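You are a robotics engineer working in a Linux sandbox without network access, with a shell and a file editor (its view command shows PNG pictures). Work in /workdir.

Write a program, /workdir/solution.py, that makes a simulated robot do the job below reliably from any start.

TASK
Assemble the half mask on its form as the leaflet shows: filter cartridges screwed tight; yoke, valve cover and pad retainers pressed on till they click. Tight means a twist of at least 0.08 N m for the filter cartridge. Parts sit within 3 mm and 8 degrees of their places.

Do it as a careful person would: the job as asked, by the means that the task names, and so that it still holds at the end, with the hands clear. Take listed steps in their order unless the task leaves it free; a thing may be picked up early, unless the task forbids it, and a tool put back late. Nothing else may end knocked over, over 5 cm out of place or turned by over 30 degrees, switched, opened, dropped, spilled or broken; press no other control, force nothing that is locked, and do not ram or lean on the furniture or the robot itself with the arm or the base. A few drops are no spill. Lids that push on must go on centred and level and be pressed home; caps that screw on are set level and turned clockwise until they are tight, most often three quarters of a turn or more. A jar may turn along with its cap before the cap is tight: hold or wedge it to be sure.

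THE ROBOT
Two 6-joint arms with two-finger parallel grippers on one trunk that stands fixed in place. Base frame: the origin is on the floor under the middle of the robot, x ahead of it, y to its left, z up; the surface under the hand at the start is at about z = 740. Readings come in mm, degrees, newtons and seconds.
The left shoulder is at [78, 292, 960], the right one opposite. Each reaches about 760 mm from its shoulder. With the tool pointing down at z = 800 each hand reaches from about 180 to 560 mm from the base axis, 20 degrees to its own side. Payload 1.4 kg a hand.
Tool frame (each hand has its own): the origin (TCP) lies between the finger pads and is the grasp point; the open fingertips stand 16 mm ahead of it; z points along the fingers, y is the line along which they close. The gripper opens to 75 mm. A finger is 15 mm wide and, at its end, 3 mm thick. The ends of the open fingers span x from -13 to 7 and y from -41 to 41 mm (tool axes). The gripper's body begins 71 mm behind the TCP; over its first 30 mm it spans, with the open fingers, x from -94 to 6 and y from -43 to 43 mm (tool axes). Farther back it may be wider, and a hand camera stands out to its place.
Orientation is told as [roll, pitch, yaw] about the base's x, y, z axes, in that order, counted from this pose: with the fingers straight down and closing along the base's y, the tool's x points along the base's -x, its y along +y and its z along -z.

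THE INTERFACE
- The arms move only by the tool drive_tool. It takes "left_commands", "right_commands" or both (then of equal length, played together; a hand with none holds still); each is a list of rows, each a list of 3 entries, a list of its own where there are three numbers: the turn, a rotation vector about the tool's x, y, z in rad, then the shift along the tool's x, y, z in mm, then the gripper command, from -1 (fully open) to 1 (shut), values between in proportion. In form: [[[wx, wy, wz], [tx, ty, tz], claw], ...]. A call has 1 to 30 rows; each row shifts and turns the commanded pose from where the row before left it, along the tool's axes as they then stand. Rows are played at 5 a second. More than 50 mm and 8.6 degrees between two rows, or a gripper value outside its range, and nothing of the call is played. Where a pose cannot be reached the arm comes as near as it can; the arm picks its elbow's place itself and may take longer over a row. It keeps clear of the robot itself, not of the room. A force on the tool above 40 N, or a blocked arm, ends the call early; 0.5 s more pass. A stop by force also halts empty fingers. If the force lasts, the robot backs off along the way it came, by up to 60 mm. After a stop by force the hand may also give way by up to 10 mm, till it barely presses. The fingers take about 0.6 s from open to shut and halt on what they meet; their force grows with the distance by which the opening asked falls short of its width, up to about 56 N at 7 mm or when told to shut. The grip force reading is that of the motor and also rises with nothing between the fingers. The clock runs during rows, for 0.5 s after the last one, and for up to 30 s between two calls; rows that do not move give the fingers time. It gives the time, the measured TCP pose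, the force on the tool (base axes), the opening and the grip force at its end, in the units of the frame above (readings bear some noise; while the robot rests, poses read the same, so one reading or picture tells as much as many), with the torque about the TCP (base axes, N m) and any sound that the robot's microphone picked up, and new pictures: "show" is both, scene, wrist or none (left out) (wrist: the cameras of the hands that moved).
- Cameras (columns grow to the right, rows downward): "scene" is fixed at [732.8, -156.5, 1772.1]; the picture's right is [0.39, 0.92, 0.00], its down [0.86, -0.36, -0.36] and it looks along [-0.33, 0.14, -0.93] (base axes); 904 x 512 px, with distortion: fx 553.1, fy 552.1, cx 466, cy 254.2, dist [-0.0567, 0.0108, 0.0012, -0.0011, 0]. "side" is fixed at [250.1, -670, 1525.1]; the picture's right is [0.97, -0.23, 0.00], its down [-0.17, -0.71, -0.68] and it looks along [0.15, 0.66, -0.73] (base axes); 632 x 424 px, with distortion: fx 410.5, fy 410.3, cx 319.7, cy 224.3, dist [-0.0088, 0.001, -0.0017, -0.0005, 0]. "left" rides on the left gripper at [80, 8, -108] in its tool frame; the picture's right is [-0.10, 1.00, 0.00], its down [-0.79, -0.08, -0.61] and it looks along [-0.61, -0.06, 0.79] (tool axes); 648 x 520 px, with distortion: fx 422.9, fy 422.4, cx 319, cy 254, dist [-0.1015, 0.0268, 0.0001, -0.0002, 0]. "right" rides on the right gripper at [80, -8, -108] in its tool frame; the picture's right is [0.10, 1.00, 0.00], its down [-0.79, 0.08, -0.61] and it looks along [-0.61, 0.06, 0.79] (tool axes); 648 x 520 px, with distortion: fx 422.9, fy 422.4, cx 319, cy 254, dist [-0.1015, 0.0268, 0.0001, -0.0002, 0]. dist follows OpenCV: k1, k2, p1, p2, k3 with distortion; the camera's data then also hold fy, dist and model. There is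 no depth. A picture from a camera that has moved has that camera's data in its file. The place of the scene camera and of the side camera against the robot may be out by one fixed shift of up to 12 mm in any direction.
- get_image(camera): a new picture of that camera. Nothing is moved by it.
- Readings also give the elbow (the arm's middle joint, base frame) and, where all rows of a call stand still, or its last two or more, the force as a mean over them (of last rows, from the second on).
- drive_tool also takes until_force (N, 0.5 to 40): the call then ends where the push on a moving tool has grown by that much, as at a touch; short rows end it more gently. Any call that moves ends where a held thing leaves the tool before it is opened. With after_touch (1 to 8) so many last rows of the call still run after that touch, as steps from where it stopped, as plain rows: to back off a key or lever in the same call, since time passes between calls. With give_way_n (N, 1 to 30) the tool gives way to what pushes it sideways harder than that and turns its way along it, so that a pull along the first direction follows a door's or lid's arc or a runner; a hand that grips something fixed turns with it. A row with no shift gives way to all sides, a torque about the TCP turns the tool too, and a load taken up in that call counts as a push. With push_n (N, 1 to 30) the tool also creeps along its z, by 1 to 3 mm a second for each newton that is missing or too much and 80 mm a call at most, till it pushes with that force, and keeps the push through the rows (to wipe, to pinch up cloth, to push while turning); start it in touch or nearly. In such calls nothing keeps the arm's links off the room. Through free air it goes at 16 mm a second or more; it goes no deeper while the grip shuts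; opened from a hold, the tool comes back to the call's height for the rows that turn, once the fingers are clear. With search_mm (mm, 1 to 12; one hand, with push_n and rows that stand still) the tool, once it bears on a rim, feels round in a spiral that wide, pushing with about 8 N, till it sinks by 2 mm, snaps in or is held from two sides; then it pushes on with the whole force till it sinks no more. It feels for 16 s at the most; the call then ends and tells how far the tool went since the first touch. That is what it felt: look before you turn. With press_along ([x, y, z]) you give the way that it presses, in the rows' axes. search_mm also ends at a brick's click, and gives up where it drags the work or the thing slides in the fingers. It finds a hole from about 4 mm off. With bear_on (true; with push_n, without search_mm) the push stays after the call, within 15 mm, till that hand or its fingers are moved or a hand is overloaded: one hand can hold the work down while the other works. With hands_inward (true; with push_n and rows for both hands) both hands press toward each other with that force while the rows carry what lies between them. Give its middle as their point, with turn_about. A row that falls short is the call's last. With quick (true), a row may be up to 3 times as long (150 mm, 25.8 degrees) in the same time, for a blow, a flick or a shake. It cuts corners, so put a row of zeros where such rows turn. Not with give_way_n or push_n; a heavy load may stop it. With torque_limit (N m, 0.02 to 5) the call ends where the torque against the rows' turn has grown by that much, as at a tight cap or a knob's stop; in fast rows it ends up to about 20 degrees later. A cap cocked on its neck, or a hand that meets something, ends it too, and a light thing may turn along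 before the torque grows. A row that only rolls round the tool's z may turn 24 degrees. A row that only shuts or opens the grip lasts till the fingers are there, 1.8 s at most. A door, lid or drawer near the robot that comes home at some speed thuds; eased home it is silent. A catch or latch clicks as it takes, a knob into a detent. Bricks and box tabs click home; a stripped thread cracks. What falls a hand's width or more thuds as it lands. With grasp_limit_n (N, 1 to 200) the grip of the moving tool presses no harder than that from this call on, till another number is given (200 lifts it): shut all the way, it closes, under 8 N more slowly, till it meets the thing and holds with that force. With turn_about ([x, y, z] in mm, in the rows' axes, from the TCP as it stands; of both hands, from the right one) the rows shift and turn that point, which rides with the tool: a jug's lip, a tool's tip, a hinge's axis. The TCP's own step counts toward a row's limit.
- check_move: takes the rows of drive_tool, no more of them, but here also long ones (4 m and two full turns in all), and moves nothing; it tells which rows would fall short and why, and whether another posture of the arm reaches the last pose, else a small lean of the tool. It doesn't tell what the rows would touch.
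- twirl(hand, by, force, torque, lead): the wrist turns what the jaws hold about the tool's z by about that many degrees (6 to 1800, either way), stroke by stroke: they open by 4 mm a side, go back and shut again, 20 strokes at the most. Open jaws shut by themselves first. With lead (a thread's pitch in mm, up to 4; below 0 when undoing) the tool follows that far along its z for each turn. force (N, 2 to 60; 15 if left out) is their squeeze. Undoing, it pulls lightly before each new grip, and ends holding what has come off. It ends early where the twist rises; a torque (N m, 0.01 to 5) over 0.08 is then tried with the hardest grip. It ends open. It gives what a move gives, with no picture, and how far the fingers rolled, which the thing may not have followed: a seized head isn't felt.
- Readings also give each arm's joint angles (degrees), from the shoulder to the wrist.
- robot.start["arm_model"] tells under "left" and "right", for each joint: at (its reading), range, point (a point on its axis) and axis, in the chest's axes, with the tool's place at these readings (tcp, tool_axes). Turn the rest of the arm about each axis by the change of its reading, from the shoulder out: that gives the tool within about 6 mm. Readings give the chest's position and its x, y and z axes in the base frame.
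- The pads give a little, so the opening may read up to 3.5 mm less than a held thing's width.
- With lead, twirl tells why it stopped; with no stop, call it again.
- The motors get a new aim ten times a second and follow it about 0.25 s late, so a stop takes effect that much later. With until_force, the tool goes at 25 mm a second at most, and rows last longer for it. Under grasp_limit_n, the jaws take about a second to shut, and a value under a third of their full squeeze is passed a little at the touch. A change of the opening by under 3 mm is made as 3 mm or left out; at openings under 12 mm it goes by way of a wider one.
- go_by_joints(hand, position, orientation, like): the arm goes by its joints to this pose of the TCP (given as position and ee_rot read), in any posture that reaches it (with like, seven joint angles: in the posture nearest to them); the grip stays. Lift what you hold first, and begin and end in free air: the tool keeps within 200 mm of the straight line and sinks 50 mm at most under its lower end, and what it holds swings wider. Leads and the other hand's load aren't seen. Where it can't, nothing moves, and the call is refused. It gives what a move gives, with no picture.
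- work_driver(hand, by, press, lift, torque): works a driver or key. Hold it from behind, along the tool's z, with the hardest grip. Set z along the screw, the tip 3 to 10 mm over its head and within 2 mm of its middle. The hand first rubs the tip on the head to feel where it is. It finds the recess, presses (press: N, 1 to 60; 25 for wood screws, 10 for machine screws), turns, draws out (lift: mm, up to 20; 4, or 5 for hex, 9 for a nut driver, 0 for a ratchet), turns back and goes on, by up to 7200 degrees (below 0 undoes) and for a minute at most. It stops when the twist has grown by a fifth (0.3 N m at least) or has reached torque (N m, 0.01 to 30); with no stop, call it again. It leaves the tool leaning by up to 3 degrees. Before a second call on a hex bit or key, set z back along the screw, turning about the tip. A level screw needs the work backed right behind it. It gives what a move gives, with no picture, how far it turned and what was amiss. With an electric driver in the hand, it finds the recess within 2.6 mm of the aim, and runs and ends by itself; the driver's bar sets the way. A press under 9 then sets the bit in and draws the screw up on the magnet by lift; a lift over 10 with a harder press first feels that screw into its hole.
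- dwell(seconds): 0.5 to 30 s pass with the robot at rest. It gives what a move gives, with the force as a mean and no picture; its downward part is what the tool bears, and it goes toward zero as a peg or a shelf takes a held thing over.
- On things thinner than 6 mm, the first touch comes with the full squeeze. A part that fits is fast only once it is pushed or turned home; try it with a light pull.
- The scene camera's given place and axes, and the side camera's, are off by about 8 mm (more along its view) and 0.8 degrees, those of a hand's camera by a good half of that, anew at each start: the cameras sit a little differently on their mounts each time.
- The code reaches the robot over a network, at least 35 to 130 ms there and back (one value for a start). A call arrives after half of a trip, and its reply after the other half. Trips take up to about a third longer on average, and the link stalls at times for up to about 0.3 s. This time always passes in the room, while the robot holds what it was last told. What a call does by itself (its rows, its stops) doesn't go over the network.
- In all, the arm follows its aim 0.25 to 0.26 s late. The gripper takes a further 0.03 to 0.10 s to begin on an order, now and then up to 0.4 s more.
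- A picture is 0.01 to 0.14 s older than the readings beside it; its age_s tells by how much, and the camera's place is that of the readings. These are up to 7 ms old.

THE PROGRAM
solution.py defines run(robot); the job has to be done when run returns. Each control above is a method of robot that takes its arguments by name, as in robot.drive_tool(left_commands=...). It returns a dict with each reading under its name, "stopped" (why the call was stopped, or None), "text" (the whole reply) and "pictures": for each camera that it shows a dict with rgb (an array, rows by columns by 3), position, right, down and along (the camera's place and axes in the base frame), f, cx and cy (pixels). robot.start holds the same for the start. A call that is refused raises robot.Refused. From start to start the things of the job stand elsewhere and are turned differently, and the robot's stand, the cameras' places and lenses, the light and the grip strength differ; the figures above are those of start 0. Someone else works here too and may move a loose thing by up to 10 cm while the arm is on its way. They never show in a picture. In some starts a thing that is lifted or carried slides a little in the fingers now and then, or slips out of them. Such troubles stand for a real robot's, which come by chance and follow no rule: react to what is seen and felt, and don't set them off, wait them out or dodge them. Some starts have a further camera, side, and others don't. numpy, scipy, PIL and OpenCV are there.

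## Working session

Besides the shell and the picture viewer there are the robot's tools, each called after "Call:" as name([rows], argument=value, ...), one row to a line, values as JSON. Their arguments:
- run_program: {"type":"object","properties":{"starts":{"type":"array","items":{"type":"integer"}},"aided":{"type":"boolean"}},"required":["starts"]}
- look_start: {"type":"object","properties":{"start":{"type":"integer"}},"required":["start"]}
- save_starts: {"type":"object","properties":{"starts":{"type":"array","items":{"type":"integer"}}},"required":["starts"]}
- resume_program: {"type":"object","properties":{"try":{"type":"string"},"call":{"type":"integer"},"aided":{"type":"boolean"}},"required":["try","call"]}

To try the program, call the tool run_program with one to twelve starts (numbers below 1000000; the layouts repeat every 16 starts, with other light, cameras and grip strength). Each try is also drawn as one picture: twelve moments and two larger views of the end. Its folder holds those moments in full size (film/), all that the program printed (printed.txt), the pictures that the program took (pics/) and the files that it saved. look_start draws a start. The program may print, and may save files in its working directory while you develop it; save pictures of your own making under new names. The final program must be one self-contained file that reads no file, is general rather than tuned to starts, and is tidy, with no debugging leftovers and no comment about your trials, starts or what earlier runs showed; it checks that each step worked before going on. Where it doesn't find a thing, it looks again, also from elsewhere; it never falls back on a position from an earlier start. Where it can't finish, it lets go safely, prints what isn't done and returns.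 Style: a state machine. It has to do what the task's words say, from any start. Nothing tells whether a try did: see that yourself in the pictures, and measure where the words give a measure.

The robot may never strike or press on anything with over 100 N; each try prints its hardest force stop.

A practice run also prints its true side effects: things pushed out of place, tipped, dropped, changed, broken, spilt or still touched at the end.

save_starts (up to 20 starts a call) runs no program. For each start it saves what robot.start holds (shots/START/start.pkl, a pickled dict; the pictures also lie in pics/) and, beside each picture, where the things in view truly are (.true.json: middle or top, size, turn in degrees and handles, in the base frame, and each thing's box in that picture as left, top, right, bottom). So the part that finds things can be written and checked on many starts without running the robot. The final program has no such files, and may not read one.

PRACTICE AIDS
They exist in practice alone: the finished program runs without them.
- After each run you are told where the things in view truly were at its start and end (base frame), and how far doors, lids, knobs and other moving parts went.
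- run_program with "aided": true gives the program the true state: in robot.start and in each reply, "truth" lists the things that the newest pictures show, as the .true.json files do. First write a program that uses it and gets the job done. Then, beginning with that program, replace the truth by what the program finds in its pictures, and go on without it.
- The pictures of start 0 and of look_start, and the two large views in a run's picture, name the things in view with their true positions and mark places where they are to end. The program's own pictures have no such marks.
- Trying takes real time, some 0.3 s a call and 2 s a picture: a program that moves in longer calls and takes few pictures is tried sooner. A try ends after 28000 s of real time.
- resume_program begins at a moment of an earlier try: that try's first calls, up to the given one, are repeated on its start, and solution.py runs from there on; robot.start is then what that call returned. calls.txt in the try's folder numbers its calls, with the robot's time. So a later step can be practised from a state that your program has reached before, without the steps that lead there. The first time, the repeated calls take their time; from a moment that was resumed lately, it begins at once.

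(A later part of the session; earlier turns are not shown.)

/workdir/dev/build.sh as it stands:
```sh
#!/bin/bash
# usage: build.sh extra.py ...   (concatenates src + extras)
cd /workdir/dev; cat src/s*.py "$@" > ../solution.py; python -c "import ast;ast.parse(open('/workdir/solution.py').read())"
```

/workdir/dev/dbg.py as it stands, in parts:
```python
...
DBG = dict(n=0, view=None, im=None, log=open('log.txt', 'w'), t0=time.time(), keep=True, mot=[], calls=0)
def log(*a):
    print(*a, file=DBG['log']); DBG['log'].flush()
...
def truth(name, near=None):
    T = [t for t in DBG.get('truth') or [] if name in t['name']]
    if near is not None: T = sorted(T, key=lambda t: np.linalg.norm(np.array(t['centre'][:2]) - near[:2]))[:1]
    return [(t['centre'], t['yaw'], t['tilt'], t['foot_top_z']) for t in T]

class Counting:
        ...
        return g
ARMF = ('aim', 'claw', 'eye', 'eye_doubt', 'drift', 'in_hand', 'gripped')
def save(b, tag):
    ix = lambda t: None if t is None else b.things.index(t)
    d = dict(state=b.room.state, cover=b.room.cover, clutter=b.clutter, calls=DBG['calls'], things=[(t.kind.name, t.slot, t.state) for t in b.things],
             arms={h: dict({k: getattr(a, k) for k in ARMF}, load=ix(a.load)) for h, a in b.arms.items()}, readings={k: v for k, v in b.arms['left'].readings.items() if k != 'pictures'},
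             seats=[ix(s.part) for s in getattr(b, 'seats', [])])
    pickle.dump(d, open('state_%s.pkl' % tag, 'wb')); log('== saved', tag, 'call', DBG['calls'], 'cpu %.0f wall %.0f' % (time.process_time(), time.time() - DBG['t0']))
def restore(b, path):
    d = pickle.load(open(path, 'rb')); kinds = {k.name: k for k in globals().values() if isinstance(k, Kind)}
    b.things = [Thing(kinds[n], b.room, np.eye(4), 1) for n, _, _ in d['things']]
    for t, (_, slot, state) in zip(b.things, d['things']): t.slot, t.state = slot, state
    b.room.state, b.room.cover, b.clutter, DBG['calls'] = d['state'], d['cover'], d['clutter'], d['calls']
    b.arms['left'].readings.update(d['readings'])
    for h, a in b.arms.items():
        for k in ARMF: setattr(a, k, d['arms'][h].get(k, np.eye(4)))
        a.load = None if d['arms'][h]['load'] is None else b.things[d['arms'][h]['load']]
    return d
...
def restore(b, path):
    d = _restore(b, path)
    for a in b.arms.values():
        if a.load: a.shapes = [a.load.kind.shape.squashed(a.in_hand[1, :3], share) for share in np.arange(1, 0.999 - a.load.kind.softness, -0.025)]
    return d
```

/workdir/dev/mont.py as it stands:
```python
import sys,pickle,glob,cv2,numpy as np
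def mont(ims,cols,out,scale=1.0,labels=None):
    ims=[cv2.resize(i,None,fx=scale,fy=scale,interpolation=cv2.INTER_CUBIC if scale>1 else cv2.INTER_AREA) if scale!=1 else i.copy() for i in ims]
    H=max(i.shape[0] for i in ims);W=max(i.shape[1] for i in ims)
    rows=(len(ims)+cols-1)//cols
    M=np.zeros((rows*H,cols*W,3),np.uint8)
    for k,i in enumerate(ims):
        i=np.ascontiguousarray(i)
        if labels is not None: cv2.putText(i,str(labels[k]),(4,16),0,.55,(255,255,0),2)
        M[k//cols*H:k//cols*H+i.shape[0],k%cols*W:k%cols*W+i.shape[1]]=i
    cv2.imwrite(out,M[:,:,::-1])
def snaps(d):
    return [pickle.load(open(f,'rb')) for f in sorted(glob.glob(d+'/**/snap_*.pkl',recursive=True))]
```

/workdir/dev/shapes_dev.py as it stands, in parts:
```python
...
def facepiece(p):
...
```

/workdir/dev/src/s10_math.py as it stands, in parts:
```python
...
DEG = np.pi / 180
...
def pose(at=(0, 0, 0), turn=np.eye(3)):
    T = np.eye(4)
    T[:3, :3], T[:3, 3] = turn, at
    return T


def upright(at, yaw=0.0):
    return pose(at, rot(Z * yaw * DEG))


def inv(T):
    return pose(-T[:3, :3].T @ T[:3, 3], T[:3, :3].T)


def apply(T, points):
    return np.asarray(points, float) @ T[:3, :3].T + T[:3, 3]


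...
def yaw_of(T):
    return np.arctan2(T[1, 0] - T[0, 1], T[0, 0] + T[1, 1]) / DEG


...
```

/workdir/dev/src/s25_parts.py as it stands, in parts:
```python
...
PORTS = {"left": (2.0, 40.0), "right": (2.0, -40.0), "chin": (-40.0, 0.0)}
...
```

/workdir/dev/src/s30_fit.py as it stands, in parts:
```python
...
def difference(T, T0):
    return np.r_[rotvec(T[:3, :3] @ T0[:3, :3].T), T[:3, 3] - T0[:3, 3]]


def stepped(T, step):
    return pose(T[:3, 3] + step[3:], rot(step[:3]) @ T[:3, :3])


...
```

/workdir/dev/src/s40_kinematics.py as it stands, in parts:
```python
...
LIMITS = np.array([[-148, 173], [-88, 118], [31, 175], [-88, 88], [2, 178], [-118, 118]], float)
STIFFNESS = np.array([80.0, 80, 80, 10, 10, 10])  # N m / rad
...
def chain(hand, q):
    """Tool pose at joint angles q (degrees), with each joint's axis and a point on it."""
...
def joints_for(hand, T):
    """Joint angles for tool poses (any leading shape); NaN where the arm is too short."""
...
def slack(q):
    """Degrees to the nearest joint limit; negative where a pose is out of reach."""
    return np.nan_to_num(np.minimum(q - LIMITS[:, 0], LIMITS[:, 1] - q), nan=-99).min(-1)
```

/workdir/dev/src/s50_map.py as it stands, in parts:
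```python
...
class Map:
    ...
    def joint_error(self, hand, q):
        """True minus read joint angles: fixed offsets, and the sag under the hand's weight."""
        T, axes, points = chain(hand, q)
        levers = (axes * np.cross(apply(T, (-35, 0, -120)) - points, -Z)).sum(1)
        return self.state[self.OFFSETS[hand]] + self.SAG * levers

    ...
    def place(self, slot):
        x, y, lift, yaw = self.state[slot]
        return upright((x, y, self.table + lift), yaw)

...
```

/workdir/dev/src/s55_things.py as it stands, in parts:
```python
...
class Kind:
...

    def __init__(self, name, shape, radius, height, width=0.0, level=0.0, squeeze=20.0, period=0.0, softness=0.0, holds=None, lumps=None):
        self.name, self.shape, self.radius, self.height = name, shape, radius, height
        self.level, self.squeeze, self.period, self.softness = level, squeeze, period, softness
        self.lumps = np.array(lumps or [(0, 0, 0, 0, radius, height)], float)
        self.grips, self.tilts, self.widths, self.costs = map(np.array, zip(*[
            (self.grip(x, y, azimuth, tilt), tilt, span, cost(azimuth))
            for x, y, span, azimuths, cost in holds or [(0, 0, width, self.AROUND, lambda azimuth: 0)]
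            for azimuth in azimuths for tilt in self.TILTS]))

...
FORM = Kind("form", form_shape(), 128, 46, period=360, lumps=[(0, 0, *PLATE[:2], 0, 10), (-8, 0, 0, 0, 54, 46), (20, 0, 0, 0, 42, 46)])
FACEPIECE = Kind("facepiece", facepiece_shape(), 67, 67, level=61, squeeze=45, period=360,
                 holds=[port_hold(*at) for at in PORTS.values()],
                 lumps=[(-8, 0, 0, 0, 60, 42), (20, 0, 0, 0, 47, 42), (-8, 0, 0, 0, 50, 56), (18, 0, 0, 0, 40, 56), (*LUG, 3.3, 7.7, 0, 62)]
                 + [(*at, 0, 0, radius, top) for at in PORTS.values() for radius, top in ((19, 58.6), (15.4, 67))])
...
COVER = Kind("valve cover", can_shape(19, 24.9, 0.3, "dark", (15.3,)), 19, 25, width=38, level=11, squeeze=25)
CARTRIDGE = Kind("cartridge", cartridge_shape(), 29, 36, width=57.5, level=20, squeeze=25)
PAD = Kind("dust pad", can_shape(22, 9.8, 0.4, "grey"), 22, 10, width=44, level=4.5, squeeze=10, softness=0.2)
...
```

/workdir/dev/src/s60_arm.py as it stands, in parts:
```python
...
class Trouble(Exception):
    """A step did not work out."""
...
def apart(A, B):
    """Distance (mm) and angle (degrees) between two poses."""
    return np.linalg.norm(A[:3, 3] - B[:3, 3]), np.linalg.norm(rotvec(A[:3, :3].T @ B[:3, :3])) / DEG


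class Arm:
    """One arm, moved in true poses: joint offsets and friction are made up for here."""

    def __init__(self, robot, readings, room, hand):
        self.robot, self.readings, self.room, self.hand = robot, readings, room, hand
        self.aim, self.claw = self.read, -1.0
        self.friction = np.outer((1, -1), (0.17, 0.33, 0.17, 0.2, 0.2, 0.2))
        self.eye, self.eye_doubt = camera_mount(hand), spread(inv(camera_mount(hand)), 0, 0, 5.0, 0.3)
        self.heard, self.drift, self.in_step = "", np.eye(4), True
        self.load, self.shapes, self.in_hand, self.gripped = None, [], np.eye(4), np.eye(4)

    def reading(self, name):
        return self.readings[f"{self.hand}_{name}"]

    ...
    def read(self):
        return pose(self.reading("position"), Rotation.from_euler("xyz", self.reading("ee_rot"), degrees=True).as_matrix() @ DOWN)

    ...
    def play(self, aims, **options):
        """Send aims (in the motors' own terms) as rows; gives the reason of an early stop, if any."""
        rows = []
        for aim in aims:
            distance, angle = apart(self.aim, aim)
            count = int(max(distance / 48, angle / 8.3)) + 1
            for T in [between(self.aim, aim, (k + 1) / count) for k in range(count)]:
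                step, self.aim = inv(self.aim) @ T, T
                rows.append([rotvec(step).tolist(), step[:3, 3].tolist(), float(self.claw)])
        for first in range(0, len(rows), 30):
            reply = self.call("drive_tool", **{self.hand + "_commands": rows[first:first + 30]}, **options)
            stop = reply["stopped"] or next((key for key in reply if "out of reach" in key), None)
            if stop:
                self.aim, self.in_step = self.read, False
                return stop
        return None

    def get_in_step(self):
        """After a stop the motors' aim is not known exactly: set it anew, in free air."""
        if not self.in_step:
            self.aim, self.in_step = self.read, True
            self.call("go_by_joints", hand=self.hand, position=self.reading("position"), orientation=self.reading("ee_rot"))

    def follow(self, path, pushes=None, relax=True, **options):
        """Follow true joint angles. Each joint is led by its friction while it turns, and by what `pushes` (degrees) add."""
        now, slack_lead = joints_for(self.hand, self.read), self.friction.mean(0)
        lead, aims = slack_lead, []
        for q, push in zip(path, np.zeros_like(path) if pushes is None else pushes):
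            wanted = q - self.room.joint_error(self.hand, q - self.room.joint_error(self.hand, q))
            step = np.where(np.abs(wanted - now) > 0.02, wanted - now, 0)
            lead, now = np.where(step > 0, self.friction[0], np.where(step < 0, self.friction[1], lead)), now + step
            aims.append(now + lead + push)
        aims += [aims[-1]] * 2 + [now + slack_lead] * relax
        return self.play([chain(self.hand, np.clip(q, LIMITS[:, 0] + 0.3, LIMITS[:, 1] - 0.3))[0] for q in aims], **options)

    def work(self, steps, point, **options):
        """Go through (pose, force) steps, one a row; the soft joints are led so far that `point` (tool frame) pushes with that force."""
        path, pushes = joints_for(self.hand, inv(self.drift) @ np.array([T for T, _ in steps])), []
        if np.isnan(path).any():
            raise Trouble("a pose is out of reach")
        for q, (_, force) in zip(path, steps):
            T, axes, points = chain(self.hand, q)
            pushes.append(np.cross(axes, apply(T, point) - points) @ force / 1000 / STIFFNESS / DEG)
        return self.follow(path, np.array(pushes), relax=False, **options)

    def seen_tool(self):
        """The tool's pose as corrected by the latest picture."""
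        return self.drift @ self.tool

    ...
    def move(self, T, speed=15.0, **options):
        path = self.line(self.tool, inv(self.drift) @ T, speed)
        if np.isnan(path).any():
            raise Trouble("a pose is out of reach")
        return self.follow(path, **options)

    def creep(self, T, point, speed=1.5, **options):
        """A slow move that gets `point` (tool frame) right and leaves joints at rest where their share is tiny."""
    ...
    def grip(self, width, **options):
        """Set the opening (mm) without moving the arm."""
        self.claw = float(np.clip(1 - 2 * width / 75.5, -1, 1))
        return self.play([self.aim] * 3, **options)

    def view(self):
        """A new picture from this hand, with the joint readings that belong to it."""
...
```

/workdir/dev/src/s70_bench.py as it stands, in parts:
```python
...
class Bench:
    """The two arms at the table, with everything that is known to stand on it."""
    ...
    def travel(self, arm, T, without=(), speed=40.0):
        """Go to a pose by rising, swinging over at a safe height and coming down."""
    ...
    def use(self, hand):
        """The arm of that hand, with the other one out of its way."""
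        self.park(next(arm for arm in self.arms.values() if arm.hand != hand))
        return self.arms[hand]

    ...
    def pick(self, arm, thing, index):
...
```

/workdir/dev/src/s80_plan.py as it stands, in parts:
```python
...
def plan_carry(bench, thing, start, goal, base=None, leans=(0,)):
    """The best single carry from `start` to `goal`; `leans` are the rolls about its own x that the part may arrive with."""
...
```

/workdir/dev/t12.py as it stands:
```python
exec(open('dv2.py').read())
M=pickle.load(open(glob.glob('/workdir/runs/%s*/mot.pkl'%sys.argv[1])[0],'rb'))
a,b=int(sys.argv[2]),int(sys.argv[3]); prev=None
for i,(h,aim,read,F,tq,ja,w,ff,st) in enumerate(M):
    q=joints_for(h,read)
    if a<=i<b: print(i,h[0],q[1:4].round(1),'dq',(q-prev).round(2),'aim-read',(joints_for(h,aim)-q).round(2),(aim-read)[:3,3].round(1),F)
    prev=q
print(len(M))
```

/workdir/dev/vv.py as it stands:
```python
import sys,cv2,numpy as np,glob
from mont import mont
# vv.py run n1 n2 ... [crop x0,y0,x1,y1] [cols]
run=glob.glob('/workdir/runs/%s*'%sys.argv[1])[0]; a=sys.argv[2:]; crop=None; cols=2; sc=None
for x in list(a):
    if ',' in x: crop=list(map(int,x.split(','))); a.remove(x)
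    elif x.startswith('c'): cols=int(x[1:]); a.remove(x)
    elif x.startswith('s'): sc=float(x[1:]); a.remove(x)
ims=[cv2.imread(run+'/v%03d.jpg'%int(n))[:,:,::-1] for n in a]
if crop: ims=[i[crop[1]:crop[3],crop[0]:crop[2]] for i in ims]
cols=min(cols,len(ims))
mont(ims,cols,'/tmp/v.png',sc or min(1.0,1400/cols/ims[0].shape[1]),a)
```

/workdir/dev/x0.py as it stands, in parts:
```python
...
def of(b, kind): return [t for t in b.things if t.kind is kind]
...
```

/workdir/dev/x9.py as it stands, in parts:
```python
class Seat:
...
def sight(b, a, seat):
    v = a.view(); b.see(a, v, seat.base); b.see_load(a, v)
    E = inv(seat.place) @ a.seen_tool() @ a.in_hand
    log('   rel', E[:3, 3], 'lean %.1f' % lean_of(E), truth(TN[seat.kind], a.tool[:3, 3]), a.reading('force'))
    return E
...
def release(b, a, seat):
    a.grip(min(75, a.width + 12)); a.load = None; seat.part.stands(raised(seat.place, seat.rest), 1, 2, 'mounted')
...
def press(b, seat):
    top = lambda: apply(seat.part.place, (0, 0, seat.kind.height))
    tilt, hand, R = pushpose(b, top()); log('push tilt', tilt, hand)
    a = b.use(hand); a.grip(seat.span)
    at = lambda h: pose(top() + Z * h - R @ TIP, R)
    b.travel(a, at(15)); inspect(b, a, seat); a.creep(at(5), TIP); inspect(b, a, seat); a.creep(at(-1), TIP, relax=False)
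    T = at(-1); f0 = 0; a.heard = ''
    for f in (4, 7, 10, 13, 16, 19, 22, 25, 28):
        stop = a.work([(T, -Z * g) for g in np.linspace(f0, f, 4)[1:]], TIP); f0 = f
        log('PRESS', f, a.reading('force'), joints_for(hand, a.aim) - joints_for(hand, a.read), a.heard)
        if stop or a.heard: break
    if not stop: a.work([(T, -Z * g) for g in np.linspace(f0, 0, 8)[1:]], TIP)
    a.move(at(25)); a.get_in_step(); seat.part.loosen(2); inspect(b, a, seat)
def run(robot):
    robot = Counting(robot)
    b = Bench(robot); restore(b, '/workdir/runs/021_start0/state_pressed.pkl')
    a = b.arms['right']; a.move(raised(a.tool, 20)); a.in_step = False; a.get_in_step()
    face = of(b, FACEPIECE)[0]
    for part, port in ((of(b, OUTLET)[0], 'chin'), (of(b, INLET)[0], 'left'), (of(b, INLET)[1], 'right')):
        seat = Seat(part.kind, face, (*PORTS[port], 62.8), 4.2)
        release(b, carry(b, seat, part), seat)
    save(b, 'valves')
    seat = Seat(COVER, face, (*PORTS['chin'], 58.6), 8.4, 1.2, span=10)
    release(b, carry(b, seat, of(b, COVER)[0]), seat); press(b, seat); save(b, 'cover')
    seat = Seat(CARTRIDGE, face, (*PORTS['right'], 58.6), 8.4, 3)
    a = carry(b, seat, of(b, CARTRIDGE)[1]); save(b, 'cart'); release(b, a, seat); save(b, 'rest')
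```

```bash
cd /workdir/dev; python - <<'E'
p='src/s60_arm.py'; s=open(p).read()
s=s.replace("""        self.aim, self.claw = self.read, -1.0
""","""        self.aim, self.aim_doubt, self.claw = self.read, self.doubt(2.0, 0.3), -1.0
""")
s=s.replace("""self.heard, self.drift, self.in_step = "", np.eye(4), True""","""self.heard, self.drift = "", np.eye(4)""")
a=s.index("    def get_in_step"); b=s.index("    def follow")
s=s[:a]+'''    @staticmethod
    def doubt(shift, turn):
        return np.diag(np.repeat((turn * DEG, shift), 3) ** 2)

    def trim(self, q):
        """The motors' aim wanders off the sum of the rows: correct it by where the arm came to rest in free air."""
        T, axes, points = chain(self.hand, q)
        play = np.c_[axes, np.cross(axes, T[:3, 3] - points)].T * DEG * (0.1, 0.13, 0.15, 0.15, 0.15, 0.2)
        weight = np.linalg.inv(self.aim_doubt + play @ play.T + self.doubt(0.45, 0.04))
        miss = difference(self.read, T)
        miss *= min(1.0, 6 / np.sqrt(miss @ weight @ miss + 1e-9))
        self.aim = stepped(self.aim, self.aim_doubt @ weight @ miss)
        self.aim_doubt = self.aim_doubt - self.aim_doubt @ weight @ self.aim_doubt

    def leads(self, q, force, point):
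        """How far (degrees) the soft joints must be led for `point` (tool frame) to push with a force."""
        T, axes, points = chain(self.hand, q)
        return np.cross(axes, apply(T, point) - points) @ force / 1000 / STIFFNESS / DEG

'''+s[b:]
s=s.replace("""                self.aim, self.in_step = self.read, False
""","""                self.aim, self.aim_doubt = self.read, self.doubt(10.0, 2.0)
""")
s=s.replace("""        rows = []
        for aim in aims:
            distance, angle = apart(self.aim, aim)
""","""        rows = []
        for aim in aims:
            distance, angle = apart(self.aim, aim)
            self.aim_doubt = self.aim_doubt + self.doubt(0.1 * np.sqrt(distance), 0.008 * np.sqrt(distance))
""")
a=s.index("    def follow"); b=s.index("    def seen_tool")
s=s[:a]+'''    def follow(self, path, pushes=None, free=True, **options):
        """Follow true joint angles. Each joint is led by its friction while it turns, by the load, and by `pushes` (degrees)."""
        now, lead, aims = joints_for(self.hand, self.read), np.zeros(6), []
        for q, push in zip(path, np.zeros_like(path) if pushes is None else pushes):
            wanted = q - self.room.joint_error(self.hand, q - self.room.joint_error(self.hand, q))
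            step = np.where(np.abs(wanted - now) > 0.02, wanted - now, 0)
            lead, now = np.where(step == 0, lead, np.sign(step) * self.FRICTION), now + step
            bearing = self.leads(q, Z * self.load.kind.weight, self.in_hand[:3, 3]) if self.load else 0
            aims.append(now + lead + bearing + push)
        aims += [aims[-1]] * 2 + [now + bearing] * free
        stop = self.play([chain(self.hand, np.clip(q, LIMITS[:, 0] + 0.3, LIMITS[:, 1] - 0.3))[0] for q in aims], **options)
        if free and not stop and slack(now) > 1:
            self.trim(now)
        return stop

    def work(self, steps, point, **options):
        """Go through (pose, force) steps, one a row, with `point` (tool frame) pushing by that force."""
        path = joints_for(self.hand, inv(self.drift) @ np.array([T for T, _ in steps]))
        if np.isnan(path).any():
            raise Trouble("a pose is out of reach")
        return self.follow(path, [self.leads(q, force, point) for q, (_, force) in zip(path, steps)], free=False, **options)

'''+s[b:]
s=s.replace("""        self.friction = np.outer((1, -1), (0.17, 0.33, 0.17, 0.2, 0.2, 0.2))
""","")
s=s.replace('''are made up for here."""

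''','''are made up for here."""

    FRICTION = np.array([0.17, 0.33, 0.17, 0.2, 0.2, 0.2])

''')
open(p,'w').write(s)
p='src/s55_things.py'; s=open(p).read()
s=s.replace("softness=0.0, holds=None","softness=0.0, weight=0.0, holds=None")
s=s.replace("self.period, self.softness = level, squeeze, period, softness","self.period, self.softness, self.weight = level, squeeze, period, softness, weight")
s=s.replace("level=61, squeeze=45, period=360,","level=61, squeeze=45, period=360, weight=0.7,")
s=s.replace("width=57.5, level=20, squeeze=25)","width=57.5, level=20, squeeze=25, weight=0.5)")
open(p,'w').write(s)
E
sed -i 's/relax=False/free=False/g; s/; a.get_in_step()//; s/a.in_step = False//' x9.py
sed -i "s/ARMF = ('aim', 'claw', /ARMF = ('aim', 'aim_doubt', 'claw', /; s/d\['arms'\]\[h\].get(k, np.eye(4))/d['arms'][h].get(k, getattr(a, k))/" dbg.py
cat >> dbg.py <<'E'
_trim = Arm.trim
def trim_(self, q):
    old = self.aim.copy(); miss = difference(self.read, chain(self.hand, q)[0]); _trim(self, q)
    log('  v    trim', self.hand[0], 'miss', miss[3:], miss[:3] / DEG, 'by', (self.aim - old)[:3, 3])
Arm.trim = trim_
E
cat > x10.py <<'E'
exec(open('/workdir/dev/x9.py').read().split('def run')[0])
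def valves(): return [(t['centre'], t['yaw'], t['tilt']) for t in DBG['truth'] if 'let valve' in t['name'] or 'face' in t['name']]
def run(robot):
    robot = Counting(robot)
    b = Bench(robot); restore(b, '/workdir/runs/022_start0/state_cover.pkl')
    face = of(b, FACEPIECE)[0]; part = of(b, CARTRIDGE)[1]
    seat = Seat(CARTRIDGE, face, (*PORTS['right'], 58.6), 8.4, 5)
    p = plan_carry(b, part, part.place, seat.place, seat.base)
    a = b.use(p.arm.hand); b.pick(a, part, p.grip); seat.part = part
    stance = upright((0, 0, 0), p.turn)
    def at(h, aside=(0, 0)): return seat.place @ pose((*aside, h)) @ stance @ inv(a.in_hand)
    b.travel(a, at(seat.mouth + 20)); sight(b, a, seat); save(b, 'hover')
    for k in range(5):
        for n in range(5):
            a.creep(at(seat.mouth + 5), a.in_hand[:3, 3]); E = sight(b, a, seat)
            if np.hypot(*E[:2, 3]) < .6 and E[2, 3] > seat.mouth + 1: break
        for h in (8, 6, 4, 2) if k < 2 else (3,):
            a.creep(at(h), a.in_hand[:3, 3], free=False); E = sight(b, a, seat); log('STEP', h, valves())
        a.move(at(seat.mouth + 10), speed=4, free=False); E = sight(b, a, seat); log('UP', valves())
        if E[2, 3] < 7: break
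    save(b, 'end')
E
./build.sh dbg.py x0.py x10.py
```

```text
(no output)
```

Call:
resume_program(try="022_start0", call=402, aided=true)

```text
start 0: the program ran to its end; ended at 731 s after 35 calls; force stops 0; side effects: hm filter r is still touched; picture: runs/023_start0/film.png
truly, at the start (base frame, mm): mask facepiece middle [589.0, 153.0, 773.0], turned -89.0 degrees; inlet valve middle [447.0, 154.0, 748.0], turned 134.0 degrees; inlet valve middle [475.0, 327.0, 748.0], turned -105.0 degrees; outlet valve middle [601.0, 334.0, 748.0], turned -16.0 degrees; dust pad middle [479.0, -238.0, 745.0], turned -161.0 degrees; dust pad middle [655.0, -242.0, 745.0], turned -25.0 degrees; valve cover middle [478.0, 404.0, 752.0], turned -105.0 degrees; strap yoke middle [436.0, 254.0, 746.0], turned 157.0 degrees; filter cartridge middle [302.0, 35.0, 758.0], turned 129.0 degrees; pad retainer middle [370.0, -371.0, 747.0], turned -13.0 degrees; filter cartridge middle [318.0, -79.0, 758.0], turned 15.0 degrees; pad retainer middle [554.0, -184.0, 747.0], turned 179.0 degrees
truly, at the end (base frame, mm): mask facepiece middle [553.0, -20.0, 791.0], turned -90.0 degrees; inlet valve middle [555.0, 20.0, 828.0], turned 148.0 degrees; inlet valve middle [555.0, -61.0, 827.0], turned -158.0 degrees; outlet valve middle [513.0, -20.0, 827.0], turned -56.0 degrees; dust pad middle [479.0, -238.0, 745.0], turned -161.0 degrees; dust pad middle [655.0, -242.0, 745.0], turned -25.0 degrees; valve cover middle [513.0, -21.0, 828.0], turned -137.0 degrees; strap yoke middle [594.0, -21.0, 816.0], turned 90.0 degrees; filter cartridge middle [302.0, 35.0, 758.0], turned 129.0 degrees; pad retainer middle [370.0, -371.0, 747.0], turned -13.0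 degrees; filter cartridge middle [555.0, -61.0, 839.0], turned -30.0 degrees; pad retainer middle [554.0, -184.0, 747.0], turned 179.0 degrees; leaflet middle [795.0, 97.0, 873.0], turned -88.0 degrees
```

```bash
cd /workdir; grep -v '^  v[0-9]' runs/023*/log.txt | cut -c1-200; grep FAIL runs/023*/log.txt
```

```text
  v    trim r miss [-1.04 -0.66 -0.76] [-0.02  0.02 -0.14] by [-0.86 -0.44 -0.53]
  v    trim r miss [ 0.42 -1.37 -0.69] [-0.04  0.17 -0.04] by [ 0.49 -0.78 -0.28]
  v    trim r miss [ 0.28 -0.85  0.32] [-0.03 -0.09 -0.06] by [ 0.07 -0.38  0.13]
  v    trim r miss [0.23 0.69 0.6 ] [ 0.03 -0.16  0.15] by [-0.04  0.21  0.17]
  v    trim r miss [0.21 0.57 0.09] [-0.05  0.05  0.1 ] by [0.13 0.23 0.07]
  v    trim r miss [ 0.51 -0.37 -0.86] [ 0.12  0.12 -0.  ] by [ 0.41 -0.28 -0.43]
  v    trim r miss [0.27 0.25 2.89] [-0.04 -0.09 -0.  ] by [0.05 0.23 2.03]
   rel [ 0.46  0.82 30.98] lean 0.2 [([556.0, -59.0, 859.0], -31.0, 1, [840.0, 878.0])] [-11.8, -7.1, -2.8]
== saved hover call 417 cpu 3 wall 411
  v    trim r miss [-1.66  0.38 -1.87] [-0.01  0.24  0.25] by [-0.66  0.07 -0.66]
   rel [-2.09  0.01 11.97] lean 0.1 [([554.0, -60.0, 839.0], -30.0, 1, [821.0, 858.0])] [-3.5, -2.4, -1.7]
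  v    trim r miss [0.03 0.62 1.34] [ 0.05 -0.12  0.11] by [-0.05  0.16  0.38]
   rel [-0.05  1.36 15.06] lean 0.3 [([556.0, -59.0, 842.0], -30.0, 1, [823.0, 861.0])] [-8.7, -5.4, -2.0]
  v    trim r miss [-0.19  0.61 -1.03] [ 0.03 -0.09  0.08] by [-0.12  0.12 -0.39]
   rel [-0.36  0.52 11.89] lean 0.2 [([556.0, -59.0, 839.0], -30.0, 1, [820.0, 858.0])] [-1.1, -0.5, -1.7]
  v    trim r miss [ 0.35  0.12 -0.31] [-0.02 -0.17  0.07] by [ 0.   -0.02 -0.21]
   rel [ 0.64  0.38 12.98] lean 0.3 [([556.0, -59.0, 841.0], -30.0, 1, [822.0, 859.0])] [-3.6, -1.3, -0.4]
  v    trim r miss [ 0.02  0.49 -0.1 ] [0.06 0.08 0.05] by [0.08 0.12 0.01]
   rel [-0.2   0.24 13.38] lean 0.1 [([556.0, -60.0, 841.0], -30.0, 1, [822.0, 859.0])] [-2.5, -1.4, -1.6]
   rel [1.22 0.85 8.61] lean 0.2 [([557.0, -59.0, 836.0], -30.0, 1, [817.0, 855.0])] [0.5, 0.0, -0.1]
STEP 8 [([554.0, -20.0, 783.0], -89.0, 0), ([556.0, 20.0, 820.0], 148.0, 0), ([557.0, -60.0, 820.0], -140.0, 0), ([514.0, -21.0, 820.0], -51.0, 0)]
   rel [ 0.02 -0.3   4.87] lean 0.5 [([556.0, -60.0, 832.0], -30.0, 0, [814.0, 851.0])] [3.0, 1.8, 0.0]
STEP 6 [([554.0, -20.0, 784.0], -89.0, 0), ([555.0, 20.0, 820.0], 149.0, 0), ([556.0, -61.0, 820.0], -157.0, 0), ([514.0, -20.0, 820.0], -55.0, 0)]
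   rel [-0.11 -0.32  5.07] lean 0.5 [([556.0, -60.0, 833.0], -30.0, 1, [814.0, 851.0])] [4.0, 1.8, 0.9]
STEP 4 [([554.0, -20.0, 784.0], -89.0, 1), ([555.0, 20.0, 821.0], 149.0, 1), ([556.0, -61.0, 820.0], -157.0, 1), ([513.0, -20.0, 820.0], -55.0, 1)]
   rel [ 0.41 -0.13  5.23] lean 0.3 [([556.0, -61.0, 833.0], -30.0, 1, [814.0, 851.0])] [3.1, 2.6, 1.2]
STEP 2 [([554.0, -20.0, 784.0], -89.0, 1), ([555.0, 20.0, 821.0], 149.0, 1), ([556.0, -61.0, 820.0], -157.0, 1), ([513.0, -21.0, 820.0], -55.0, 1)]
   rel [-0.2  -0.16  5.25] lean 0.9 [([555.0, -61.0, 839.0], -30.0, 0, [821.0, 858.0])] [1.8, 0.3, -1.7]
UP [([553.0, -20.0, 791.0], -90.0, 0), ([555.0, 20.0, 828.0], 148.0, 0), ([555.0, -61.0, 827.0], -158.0, 0), ([513.0, -20.0, 827.0], -56.0, 0)]
== saved end call 437 cpu 8 wall 450
```

```bash
cd /workdir/dev
cat > x11.py <<'E'
exec(open('/workdir/dev/x10.py').read().split('def run')[0])
import os
def run(robot):
    robot = Counting(robot)
    b = Bench(robot); restore(b, '/workdir/runs/023_start0/state_hover.pkl')
    face = of(b, FACEPIECE)[0]; a = b.arms['right']; part = a.load
    seat = Seat(CARTRIDGE, face, (*PORTS['right'], 58.6), 8.4, 5); seat.part = part
    stance = upright((0, 0, 0), yaw_of(inv(seat.place) @ a.seen_tool() @ a.in_hand))
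    H, aside = eval(open('/workdir/dev/arg.txt').read())
    def at(h): return seat.place @ pose((*aside, h)) @ stance @ inv(a.in_hand)
    a.creep(at(14), a.in_hand[:3, 3]); E = sight(b, a, seat)
    for n in range(6):
        a.creep(at(H), a.in_hand[:3, 3]); E = sight(b, a, seat)
        if np.hypot(*(E[:2, 3] - aside)) < .6 and E[2, 3] < H + .8: break
    log('BEFORE', valves())
    release(b, a, seat); log('AFTER', valves()); save(b, 'rest')
E
echo "9.5,(0,0)" > arg.txt; ./build.sh dbg.py x0.py x11.py
```

```text
(no output)
```

Call:
resume_program(try="023_start0", call=417, aided=true)

```text
start 0: the program crashed; ended at 706 s after 0 calls; force stops 0; side effects: hm filter r is still touched; picture: runs/024_start0/film.png
truly, at the start (base frame, mm): mask facepiece middle [589.0, 153.0, 773.0], turned -89.0 degrees; inlet valve middle [447.0, 154.0, 748.0], turned 134.0 degrees; inlet valve middle [475.0, 327.0, 748.0], turned -105.0 degrees; outlet valve middle [601.0, 334.0, 748.0], turned -16.0 degrees; dust pad middle [479.0, -238.0, 745.0], turned -161.0 degrees; dust pad middle [655.0, -242.0, 745.0], turned -25.0 degrees; valve cover middle [478.0, 404.0, 752.0], turned -105.0 degrees; strap yoke middle [436.0, 254.0, 746.0], turned 157.0 degrees; filter cartridge middle [302.0, 35.0, 758.0], turned 129.0 degrees; pad retainer middle [370.0, -371.0, 747.0], turned -13.0 degrees; filter cartridge middle [318.0, -79.0, 758.0], turned 15.0 degrees; pad retainer middle [554.0, -184.0, 747.0], turned 179.0 degrees
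truly, at the end (base frame, mm): mask facepiece middle [554.0, -20.0, 783.0], turned -89.0 degrees; inlet valve middle [556.0, 20.0, 820.0], turned 148.0 degrees; inlet valve middle [557.0, -60.0, 820.0], turned -140.0 degrees; outlet valve middle [514.0, -21.0, 820.0], turned -51.0 degrees; dust pad middle [479.0, -238.0, 745.0], turned -161.0 degrees; dust pad middle [655.0, -242.0, 745.0], turned -25.0 degrees; valve cover middle [514.0, -21.0, 821.0], turned -136.0 degrees; strap yoke middle [595.0, -19.0, 808.0], turned 91.0 degrees; filter cartridge middle [302.0, 35.0, 758.0], turned 129.0 degrees; pad retainer middle [370.0, -371.0, 747.0], turned -13.0 degrees; filter cartridge middle [556.0, -59.0, 859.0], turned -31.0 degrees; pad retainer middle [554.0, -184.0, 747.0], turned 179.0 degrees; leaflet middle [795.0, 97.0, 873.0], turned -88.0 degrees
Traceback (most recent call last):
  File "solution.py", line 1290, in <module>
    exec(open('/workdir/dev/x10.py').read().split('def run')[0])
    ~~~~^^^^^^^^^^^^^^^^^^^^^^^^^^^^^^^^^^^^^^^^^^^^^^^^^^^^^^^^
  File "<string>", line 1
    exec(open('/workdir/dev/x9.py').read().split('
                                                 ^
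SyntaxError: unterminated string literal (detected at line 1)
```

```bash
cd /workdir; grep -v '^  v' runs/024*/log.txt | cut -c1-200; echo "10.5,(1,0.5)" > dev/arg.txt
```

```text
(no output)
```

Call:
resume_program(try="023_start0", call=417, aided=true)

```text
start 0: the program crashed; ended at 706 s after 0 calls; force stops 0; side effects: hm filter r is still touched; picture: runs/025_start0/film.png
truly, at the start (base frame, mm): mask facepiece middle [589.0, 153.0, 773.0], turned -89.0 degrees; inlet valve middle [447.0, 154.0, 748.0], turned 134.0 degrees; inlet valve middle [475.0, 327.0, 748.0], turned -105.0 degrees; outlet valve middle [601.0, 334.0, 748.0], turned -16.0 degrees; dust pad middle [479.0, -238.0, 745.0], turned -161.0 degrees; dust pad middle [655.0, -242.0, 745.0], turned -25.0 degrees; valve cover middle [478.0, 404.0, 752.0], turned -105.0 degrees; strap yoke middle [436.0, 254.0, 746.0], turned 157.0 degrees; filter cartridge middle [302.0, 35.0, 758.0], turned 129.0 degrees; pad retainer middle [370.0, -371.0, 747.0], turned -13.0 degrees; filter cartridge middle [318.0, -79.0, 758.0], turned 15.0 degrees; pad retainer middle [554.0, -184.0, 747.0], turned 179.0 degrees
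truly, at the end (base frame, mm): mask facepiece middle [554.0, -20.0, 783.0], turned -89.0 degrees; inlet valve middle [556.0, 20.0, 820.0], turned 148.0 degrees; inlet valve middle [557.0, -60.0, 820.0], turned -140.0 degrees; outlet valve middle [514.0, -21.0, 820.0], turned -51.0 degrees; dust pad middle [479.0, -238.0, 745.0], turned -161.0 degrees; dust pad middle [655.0, -242.0, 745.0], turned -25.0 degrees; valve cover middle [514.0, -21.0, 821.0], turned -136.0 degrees; strap yoke middle [595.0, -19.0, 808.0], turned 91.0 degrees; filter cartridge middle [302.0, 35.0, 758.0], turned 129.0 degrees; pad retainer middle [370.0, -371.0, 747.0], turned -13.0 degrees; filter cartridge middle [556.0, -59.0, 859.0], turned -31.0 degrees; pad retainer middle [554.0, -184.0, 747.0], turned 179.0 degrees; leaflet middle [795.0, 97.0, 873.0], turned -88.0 degrees
Traceback (most recent call last):
  File "solution.py", line 1290, in <module>
    exec(open('/workdir/dev/x10.py').read().split('def run')[0])
    ~~~~^^^^^^^^^^^^^^^^^^^^^^^^^^^^^^^^^^^^^^^^^^^^^^^^^^^^^^^^
  File "<string>", line 1
    exec(open('/workdir/dev/x9.py').read().split('
                                                 ^
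SyntaxError: unterminated string literal (detected at line 1)
```

```bash
cd /workdir; grep -v '^  v' runs/025*/log.txt | cut -c1-200
```

```text
(no output)
```

```bash
cd /workdir/dev; sed -n '1,/^def run/p' x9.py | sed '$d' > xlib.py; grep '^def valves' x10.py >> xlib.py; sed -i '1d' x11.py; echo "9.5,(0,0)" > arg.txt; ./build.sh dbg.py x0.py xlib.py x11.py
```

```text
(no output)
```

Call:
resume_program(try="023_start0", call=417, aided=true)

```text
start 0: the program ran to its end; ended at 727 s after 13 calls; force stops 0; side effects: none; picture: runs/026_start0/film.png
truly, at the start (base frame, mm): mask facepiece middle [589.0, 153.0, 773.0], turned -89.0 degrees; inlet valve middle [447.0, 154.0, 748.0], turned 134.0 degrees; inlet valve middle [475.0, 327.0, 748.0], turned -105.0 degrees; outlet valve middle [601.0, 334.0, 748.0], turned -16.0 degrees; dust pad middle [479.0, -238.0, 745.0], turned -161.0 degrees; dust pad middle [655.0, -242.0, 745.0], turned -25.0 degrees; valve cover middle [478.0, 404.0, 752.0], turned -105.0 degrees; strap yoke middle [436.0, 254.0, 746.0], turned 157.0 degrees; filter cartridge middle [302.0, 35.0, 758.0], turned 129.0 degrees; pad retainer middle [370.0, -371.0, 747.0], turned -13.0 degrees; filter cartridge middle [318.0, -79.0, 758.0], turned 15.0 degrees; pad retainer middle [554.0, -184.0, 747.0], turned 179.0 degrees
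truly, at the end (base frame, mm): mask facepiece middle [554.0, -20.0, 783.0], turned -90.0 degrees; inlet valve middle [555.0, 20.0, 822.0], turned 132.0 degrees; inlet valve middle [551.0, -59.0, 822.0], turned -76.0 degrees; outlet valve middle [514.0, -21.0, 820.0], turned -48.0 degrees; dust pad middle [479.0, -238.0, 745.0], turned -161.0 degrees; dust pad middle [655.0, -242.0, 745.0], turned -25.0 degrees; valve cover middle [514.0, -20.0, 821.0], turned -136.0 degrees; strap yoke middle [595.0, -20.0, 808.0], turned 90.0 degrees; filter cartridge middle [302.0, 35.0, 758.0], turned 129.0 degrees; pad retainer middle [370.0, -371.0, 747.0], turned -13.0 degrees; filter cartridge middle [556.0, -60.0, 832.0], turned -31.0 degrees; pad retainer middle [554.0, -184.0, 747.0], turned 179.0 degrees; leaflet middle [795.0, 97.0, 873.0], turned -88.0 degrees
```

```bash
cd /workdir; grep -v '^  v' runs/026*/log.txt | cut -c1-200; echo "10.5,(1,0.5)" > dev/arg.txt
```

```text
   rel [-0.34  0.34 13.03] lean 0.2 [([555.0, -59.0, 839.0], -30.0, 1, [821.0, 858.0])] [9.4, 6.8, 0.7]
   rel [-0.32 -0.51  6.37] lean 1.0 [([555.0, -60.0, 833.0], -30.0, 1, [814.0, 852.0])] [4.0, 2.3, 0.3]
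   rel [ 0.26 -0.29 11.18] lean 0.8 [([556.0, -60.0, 838.0], -30.0, 1, [820.0, 857.0])] [-3.4, -2.1, -1.2]
   rel [ 1.56  0.5  13.31] lean 0.8 [([557.0, -59.0, 840.0], -30.0, 1, [822.0, 859.0])] [-5.2, -3.1, -1.8]
   rel [-0.15 -0.05  7.02] lean 1.6 [([555.0, -60.0, 834.0], -31.0, 2, [814.0, 853.0])] [4.3, 2.6, 0.0]
BEFORE [([554.0, -20.0, 783.0], -90.0, 0), ([555.0, 20.0, 822.0], 132.0, 11), ([551.0, -59.0, 822.0], -76.0, 96), ([514.0, -21.0, 820.0], -48.0, 0)]
INSPECT cartridge [ 0.75 -0.02  4.88] [([556.0, -60.0, 832.0], -31.0, 0, [814.0, 850.0])] [([554.0, -20.0, 783.0], -90.0, 0, [750.0, 817.0])]
AFTER [([554.0, -20.0, 783.0], -90.0, 0), ([555.0, 20.0, 822.0], 132.0, 11), ([551.0, -59.0, 822.0], -76.0, 96), ([514.0, -21.0, 820.0], -48.0, 0)]
== saved rest call 430 cpu 5 wall 27
```

```bash
cd /workdir/dev; cat > tr.py <<'E'
import pickle,glob,sys
for f in sorted(glob.glob('/workdir/runs/%s*/v*.pkl'%sys.argv[1]))[int(sys.argv[2]) if len(sys.argv)>2 else 0:]:
    d=pickle.load(open(f,'rb')); c=[x for x in d['truth'] if 'face' in x['name']]
    if c: print(f[-7:-4],' | '.join('%s %s y%d t%d'%(x['name'].split()[0][:3],[int(v) for v in x['centre']],x['yaw'],x['tilt']) for x in d['truth'] if abs(x['centre'][1]-c[0]['centre'][1])<60 and x['centre'][2]>775 and x['name'][:5] not in('strap','valve','leafl')))
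E
python tr.py 026; python t12.py 026 0 9; grep trim ../runs/026*/log.txt; python vv.py 026 0 1 2 3 4 5 c3 150,350,1150,950
```

```text
000 mas [554, -20, 783] y-89 t0 | inl [556, 20, 820] y148 t0 | inl [557, -60, 820] y-140 t0 | out [514, -21, 820] y-51 t0 | fil [555, -59, 839] y-30 t1
001 mas [553, -20, 783] y-90 t0 | inl [555, 21, 820] y150 t0 | inl [556, -60, 820] y-142 t0 | out [514, -20, 820] y-47 t0 | fil [555, -60, 833] y-30 t1
002 mas [553, -20, 783] y-90 t0 | inl [555, 21, 820] y150 t0 | inl [556, -60, 820] y-142 t0 | out [514, -20, 820] y-47 t0 | fil [556, -60, 838] y-30 t1
003 mas [553, -20, 783] y-90 t0 | inl [555, 21, 820] y150 t0 | inl [556, -60, 820] y-142 t0 | out [514, -20, 820] y-47 t0 | fil [557, -59, 840] y-30 t1
004 mas [554, -20, 783] y-90 t0 | inl [555, 20, 822] y132 t11 | inl [551, -59, 822] y-76 t96 | out [514, -21, 820] y-48 t0 | fil [555, -60, 834] y-31 t2
005 mas [554, -20, 783] y-90 t0 | inl [555, 20, 822] y132 t11 | inl [551, -59, 822] y-76 t96 | out [514, -21, 820] y-48 t0 | fil [556, -60, 832] y-31 t0
  v    trim r miss [ 0.21 -0.06 -0.7 ] [ 0.01 -0.23  0.15] by [-0.1  -0.21 -0.62]
  v    trim r miss [-1.04 -0.3  -3.56] [-0.09 -0.03  0.15] by [-0.49 -0.23 -1.36]
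  v    trim r miss [-0.74  0.73  1.38] [ 0.15 -0.18  0.05] by [-0.45  0.08  0.27]
  v    trim r miss [1.37 0.58 3.57] [ 0.04 -0.11  0.05] by [0.46 0.22 0.93]
  v    trim r miss [-0.22 -0.12 -2.05] [ 0.01 -0.17 -0.13] by [-0.29 -0.11 -0.71]
  v    trim r miss [0.38 0.54 1.39] [-0.01 -0.1  -0.  ] by [0.15 0.27 0.44]Traceback (most recent call last):
  File "/workdir/dev/t12.py", line 6, in <module>
    if a<=i<b: print(i,h[0],q[1:4].round(1),'dq',(q-prev).round(2),'aim-read',(joints_for(h,aim)-q).round(2),(aim-read)[:3,3].round(1),F)
                                                  ~^~~~~
TypeError: unsupported operand type(s) for -: 'float' and 'NoneType'
```

View /tmp/v.png

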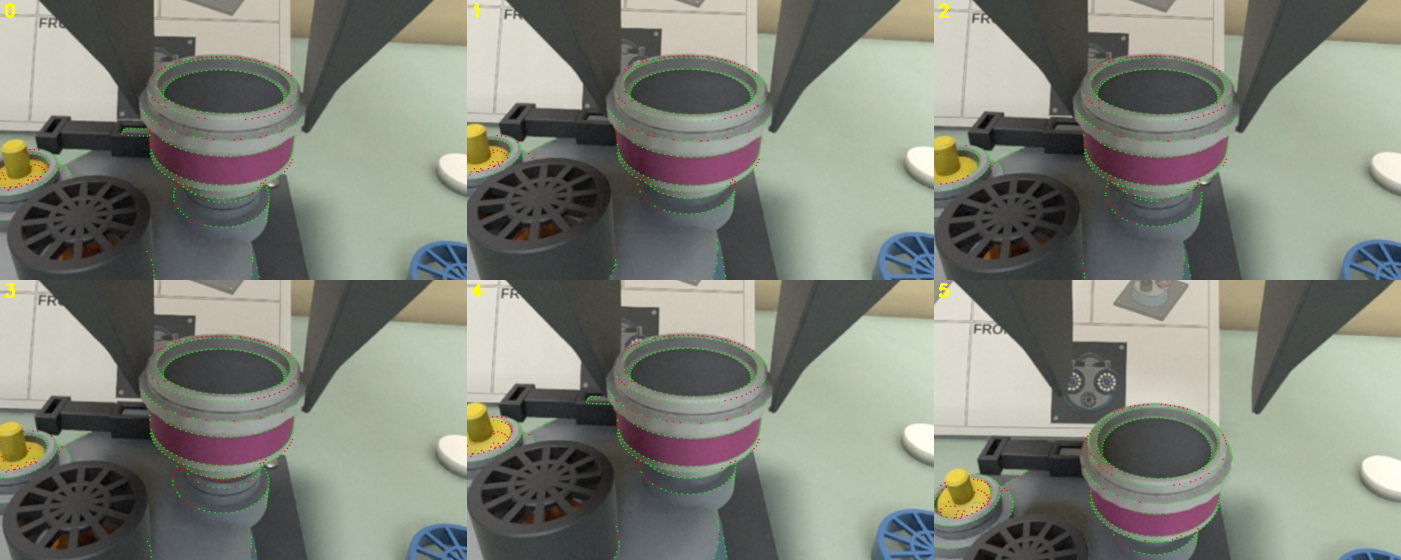

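```bash
cd /workdir/dev; sed -i 's/prev=None/prev=0/' t12.py; cat > x11.py <<'E'
def run(robot):
    robot = Counting(robot)
    b = Bench(robot); restore(b, '/workdir/runs/023_start0/state_hover.pkl')
    face = of(b, FACEPIECE)[0]; a = b.arms['right']; part = a.load
    seat = Seat(CARTRIDGE, face, (*PORTS['right'], 58.6), 8.4, 5); seat.part = part
    yaw = yaw_of(inv(seat.place) @ a.seen_tool() @ a.in_hand); held = a.in_hand.copy()
    def at(h, aside=(0, 0), turn=0): return seat.place @ pose((*aside, h)) @ upright((0, 0, 0), yaw + turn) @ inv(a.in_hand)
    for H, aside in eval(open('/workdir/dev/arg.txt').read()):
        a.creep(at(H + 3, aside), a.in_hand[:3, 3]); E = sight(b, a, seat)
        for n in range(5):
            a.creep(at(H, aside), a.in_hand[:3, 3]); E = sight(b, a, seat)
            if np.hypot(*(E[:2, 3] - aside)) < .6 and E[2, 3] < H + 1.5: break
        log('BEFORE', E[:3, 3], valves())
        a.grip(70); a.load = None; a.view(); log('AFTER ', truth('cartr', seat.place[:3, 3]), valves())
        a.in_hand = held; a.move(at(5), speed=3); a.grip(0, grasp_limit_n=25); a.load = part; a.gripped = held
        a.move(at(8, turn=14), speed=6, free=False); a.move(at(24, turn=14), speed=3); sight(b, a, seat); a.move(at(24)); sight(b, a, seat); log('UP    ', valves())
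E
echo "[(14,(0,0)),(14,(1,0)),(14,(0,1.5)),(17,(-1,-1)),(13,(-2,0)),(14,(0,-1)),(14,(0,0)),(14,(2,2))]" > arg.txt; ./build.sh dbg.py x0.py xlib.py x11.py
```

```text
(no output)
```

Call:
resume_program(try="023_start0", call=417, aided=true)

```text
start 0: the program ran to its end; ended at 960 s after 136 calls; force stops 0; side effects: none; picture: runs/027_start0/film.png
truly, at the start (base frame, mm): mask facepiece middle [589.0, 153.0, 773.0], turned -89.0 degrees; inlet valve middle [447.0, 154.0, 748.0], turned 134.0 degrees; inlet valve middle [475.0, 327.0, 748.0], turned -105.0 degrees; outlet valve middle [601.0, 334.0, 748.0], turned -16.0 degrees; dust pad middle [479.0, -238.0, 745.0], turned -161.0 degrees; dust pad middle [655.0, -242.0, 745.0], turned -25.0 degrees; valve cover middle [478.0, 404.0, 752.0], turned -105.0 degrees; strap yoke middle [436.0, 254.0, 746.0], turned 157.0 degrees; filter cartridge middle [302.0, 35.0, 758.0], turned 129.0 degrees; pad retainer middle [370.0, -371.0, 747.0], turned -13.0 degrees; filter cartridge middle [318.0, -79.0, 758.0], turned 15.0 degrees; pad retainer middle [554.0, -184.0, 747.0], turned 179.0 degrees
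truly, at the end (base frame, mm): mask facepiece middle [554.0, -20.0, 783.0], turned -89.0 degrees; inlet valve middle [555.0, 19.0, 820.0], turned 149.0 degrees; inlet valve middle [558.0, -60.0, 820.0], turned -140.0 degrees; outlet valve middle [515.0, -21.0, 820.0], turned -50.0 degrees; dust pad middle [479.0, -238.0, 745.0], turned -161.0 degrees; dust pad middle [643.0, -236.0, 745.0], turned -23.0 degrees; valve cover middle [514.0, -21.0, 821.0], turned -135.0 degrees; strap yoke middle [595.0, -19.0, 808.0], turned 92.0 degrees; filter cartridge middle [302.0, 35.0, 758.0], turned 129.0 degrees; pad retainer middle [338.0, -403.0, 747.0], turned -29.0 degrees; filter cartridge middle [681.0, -255.0, 767.0], turned 126.0 degrees; pad retainer middle [554.0, -184.0, 747.0], turned 179.0 degrees; leaflet middle [795.0, 97.0, 873.0], turned -88.0 degrees
```

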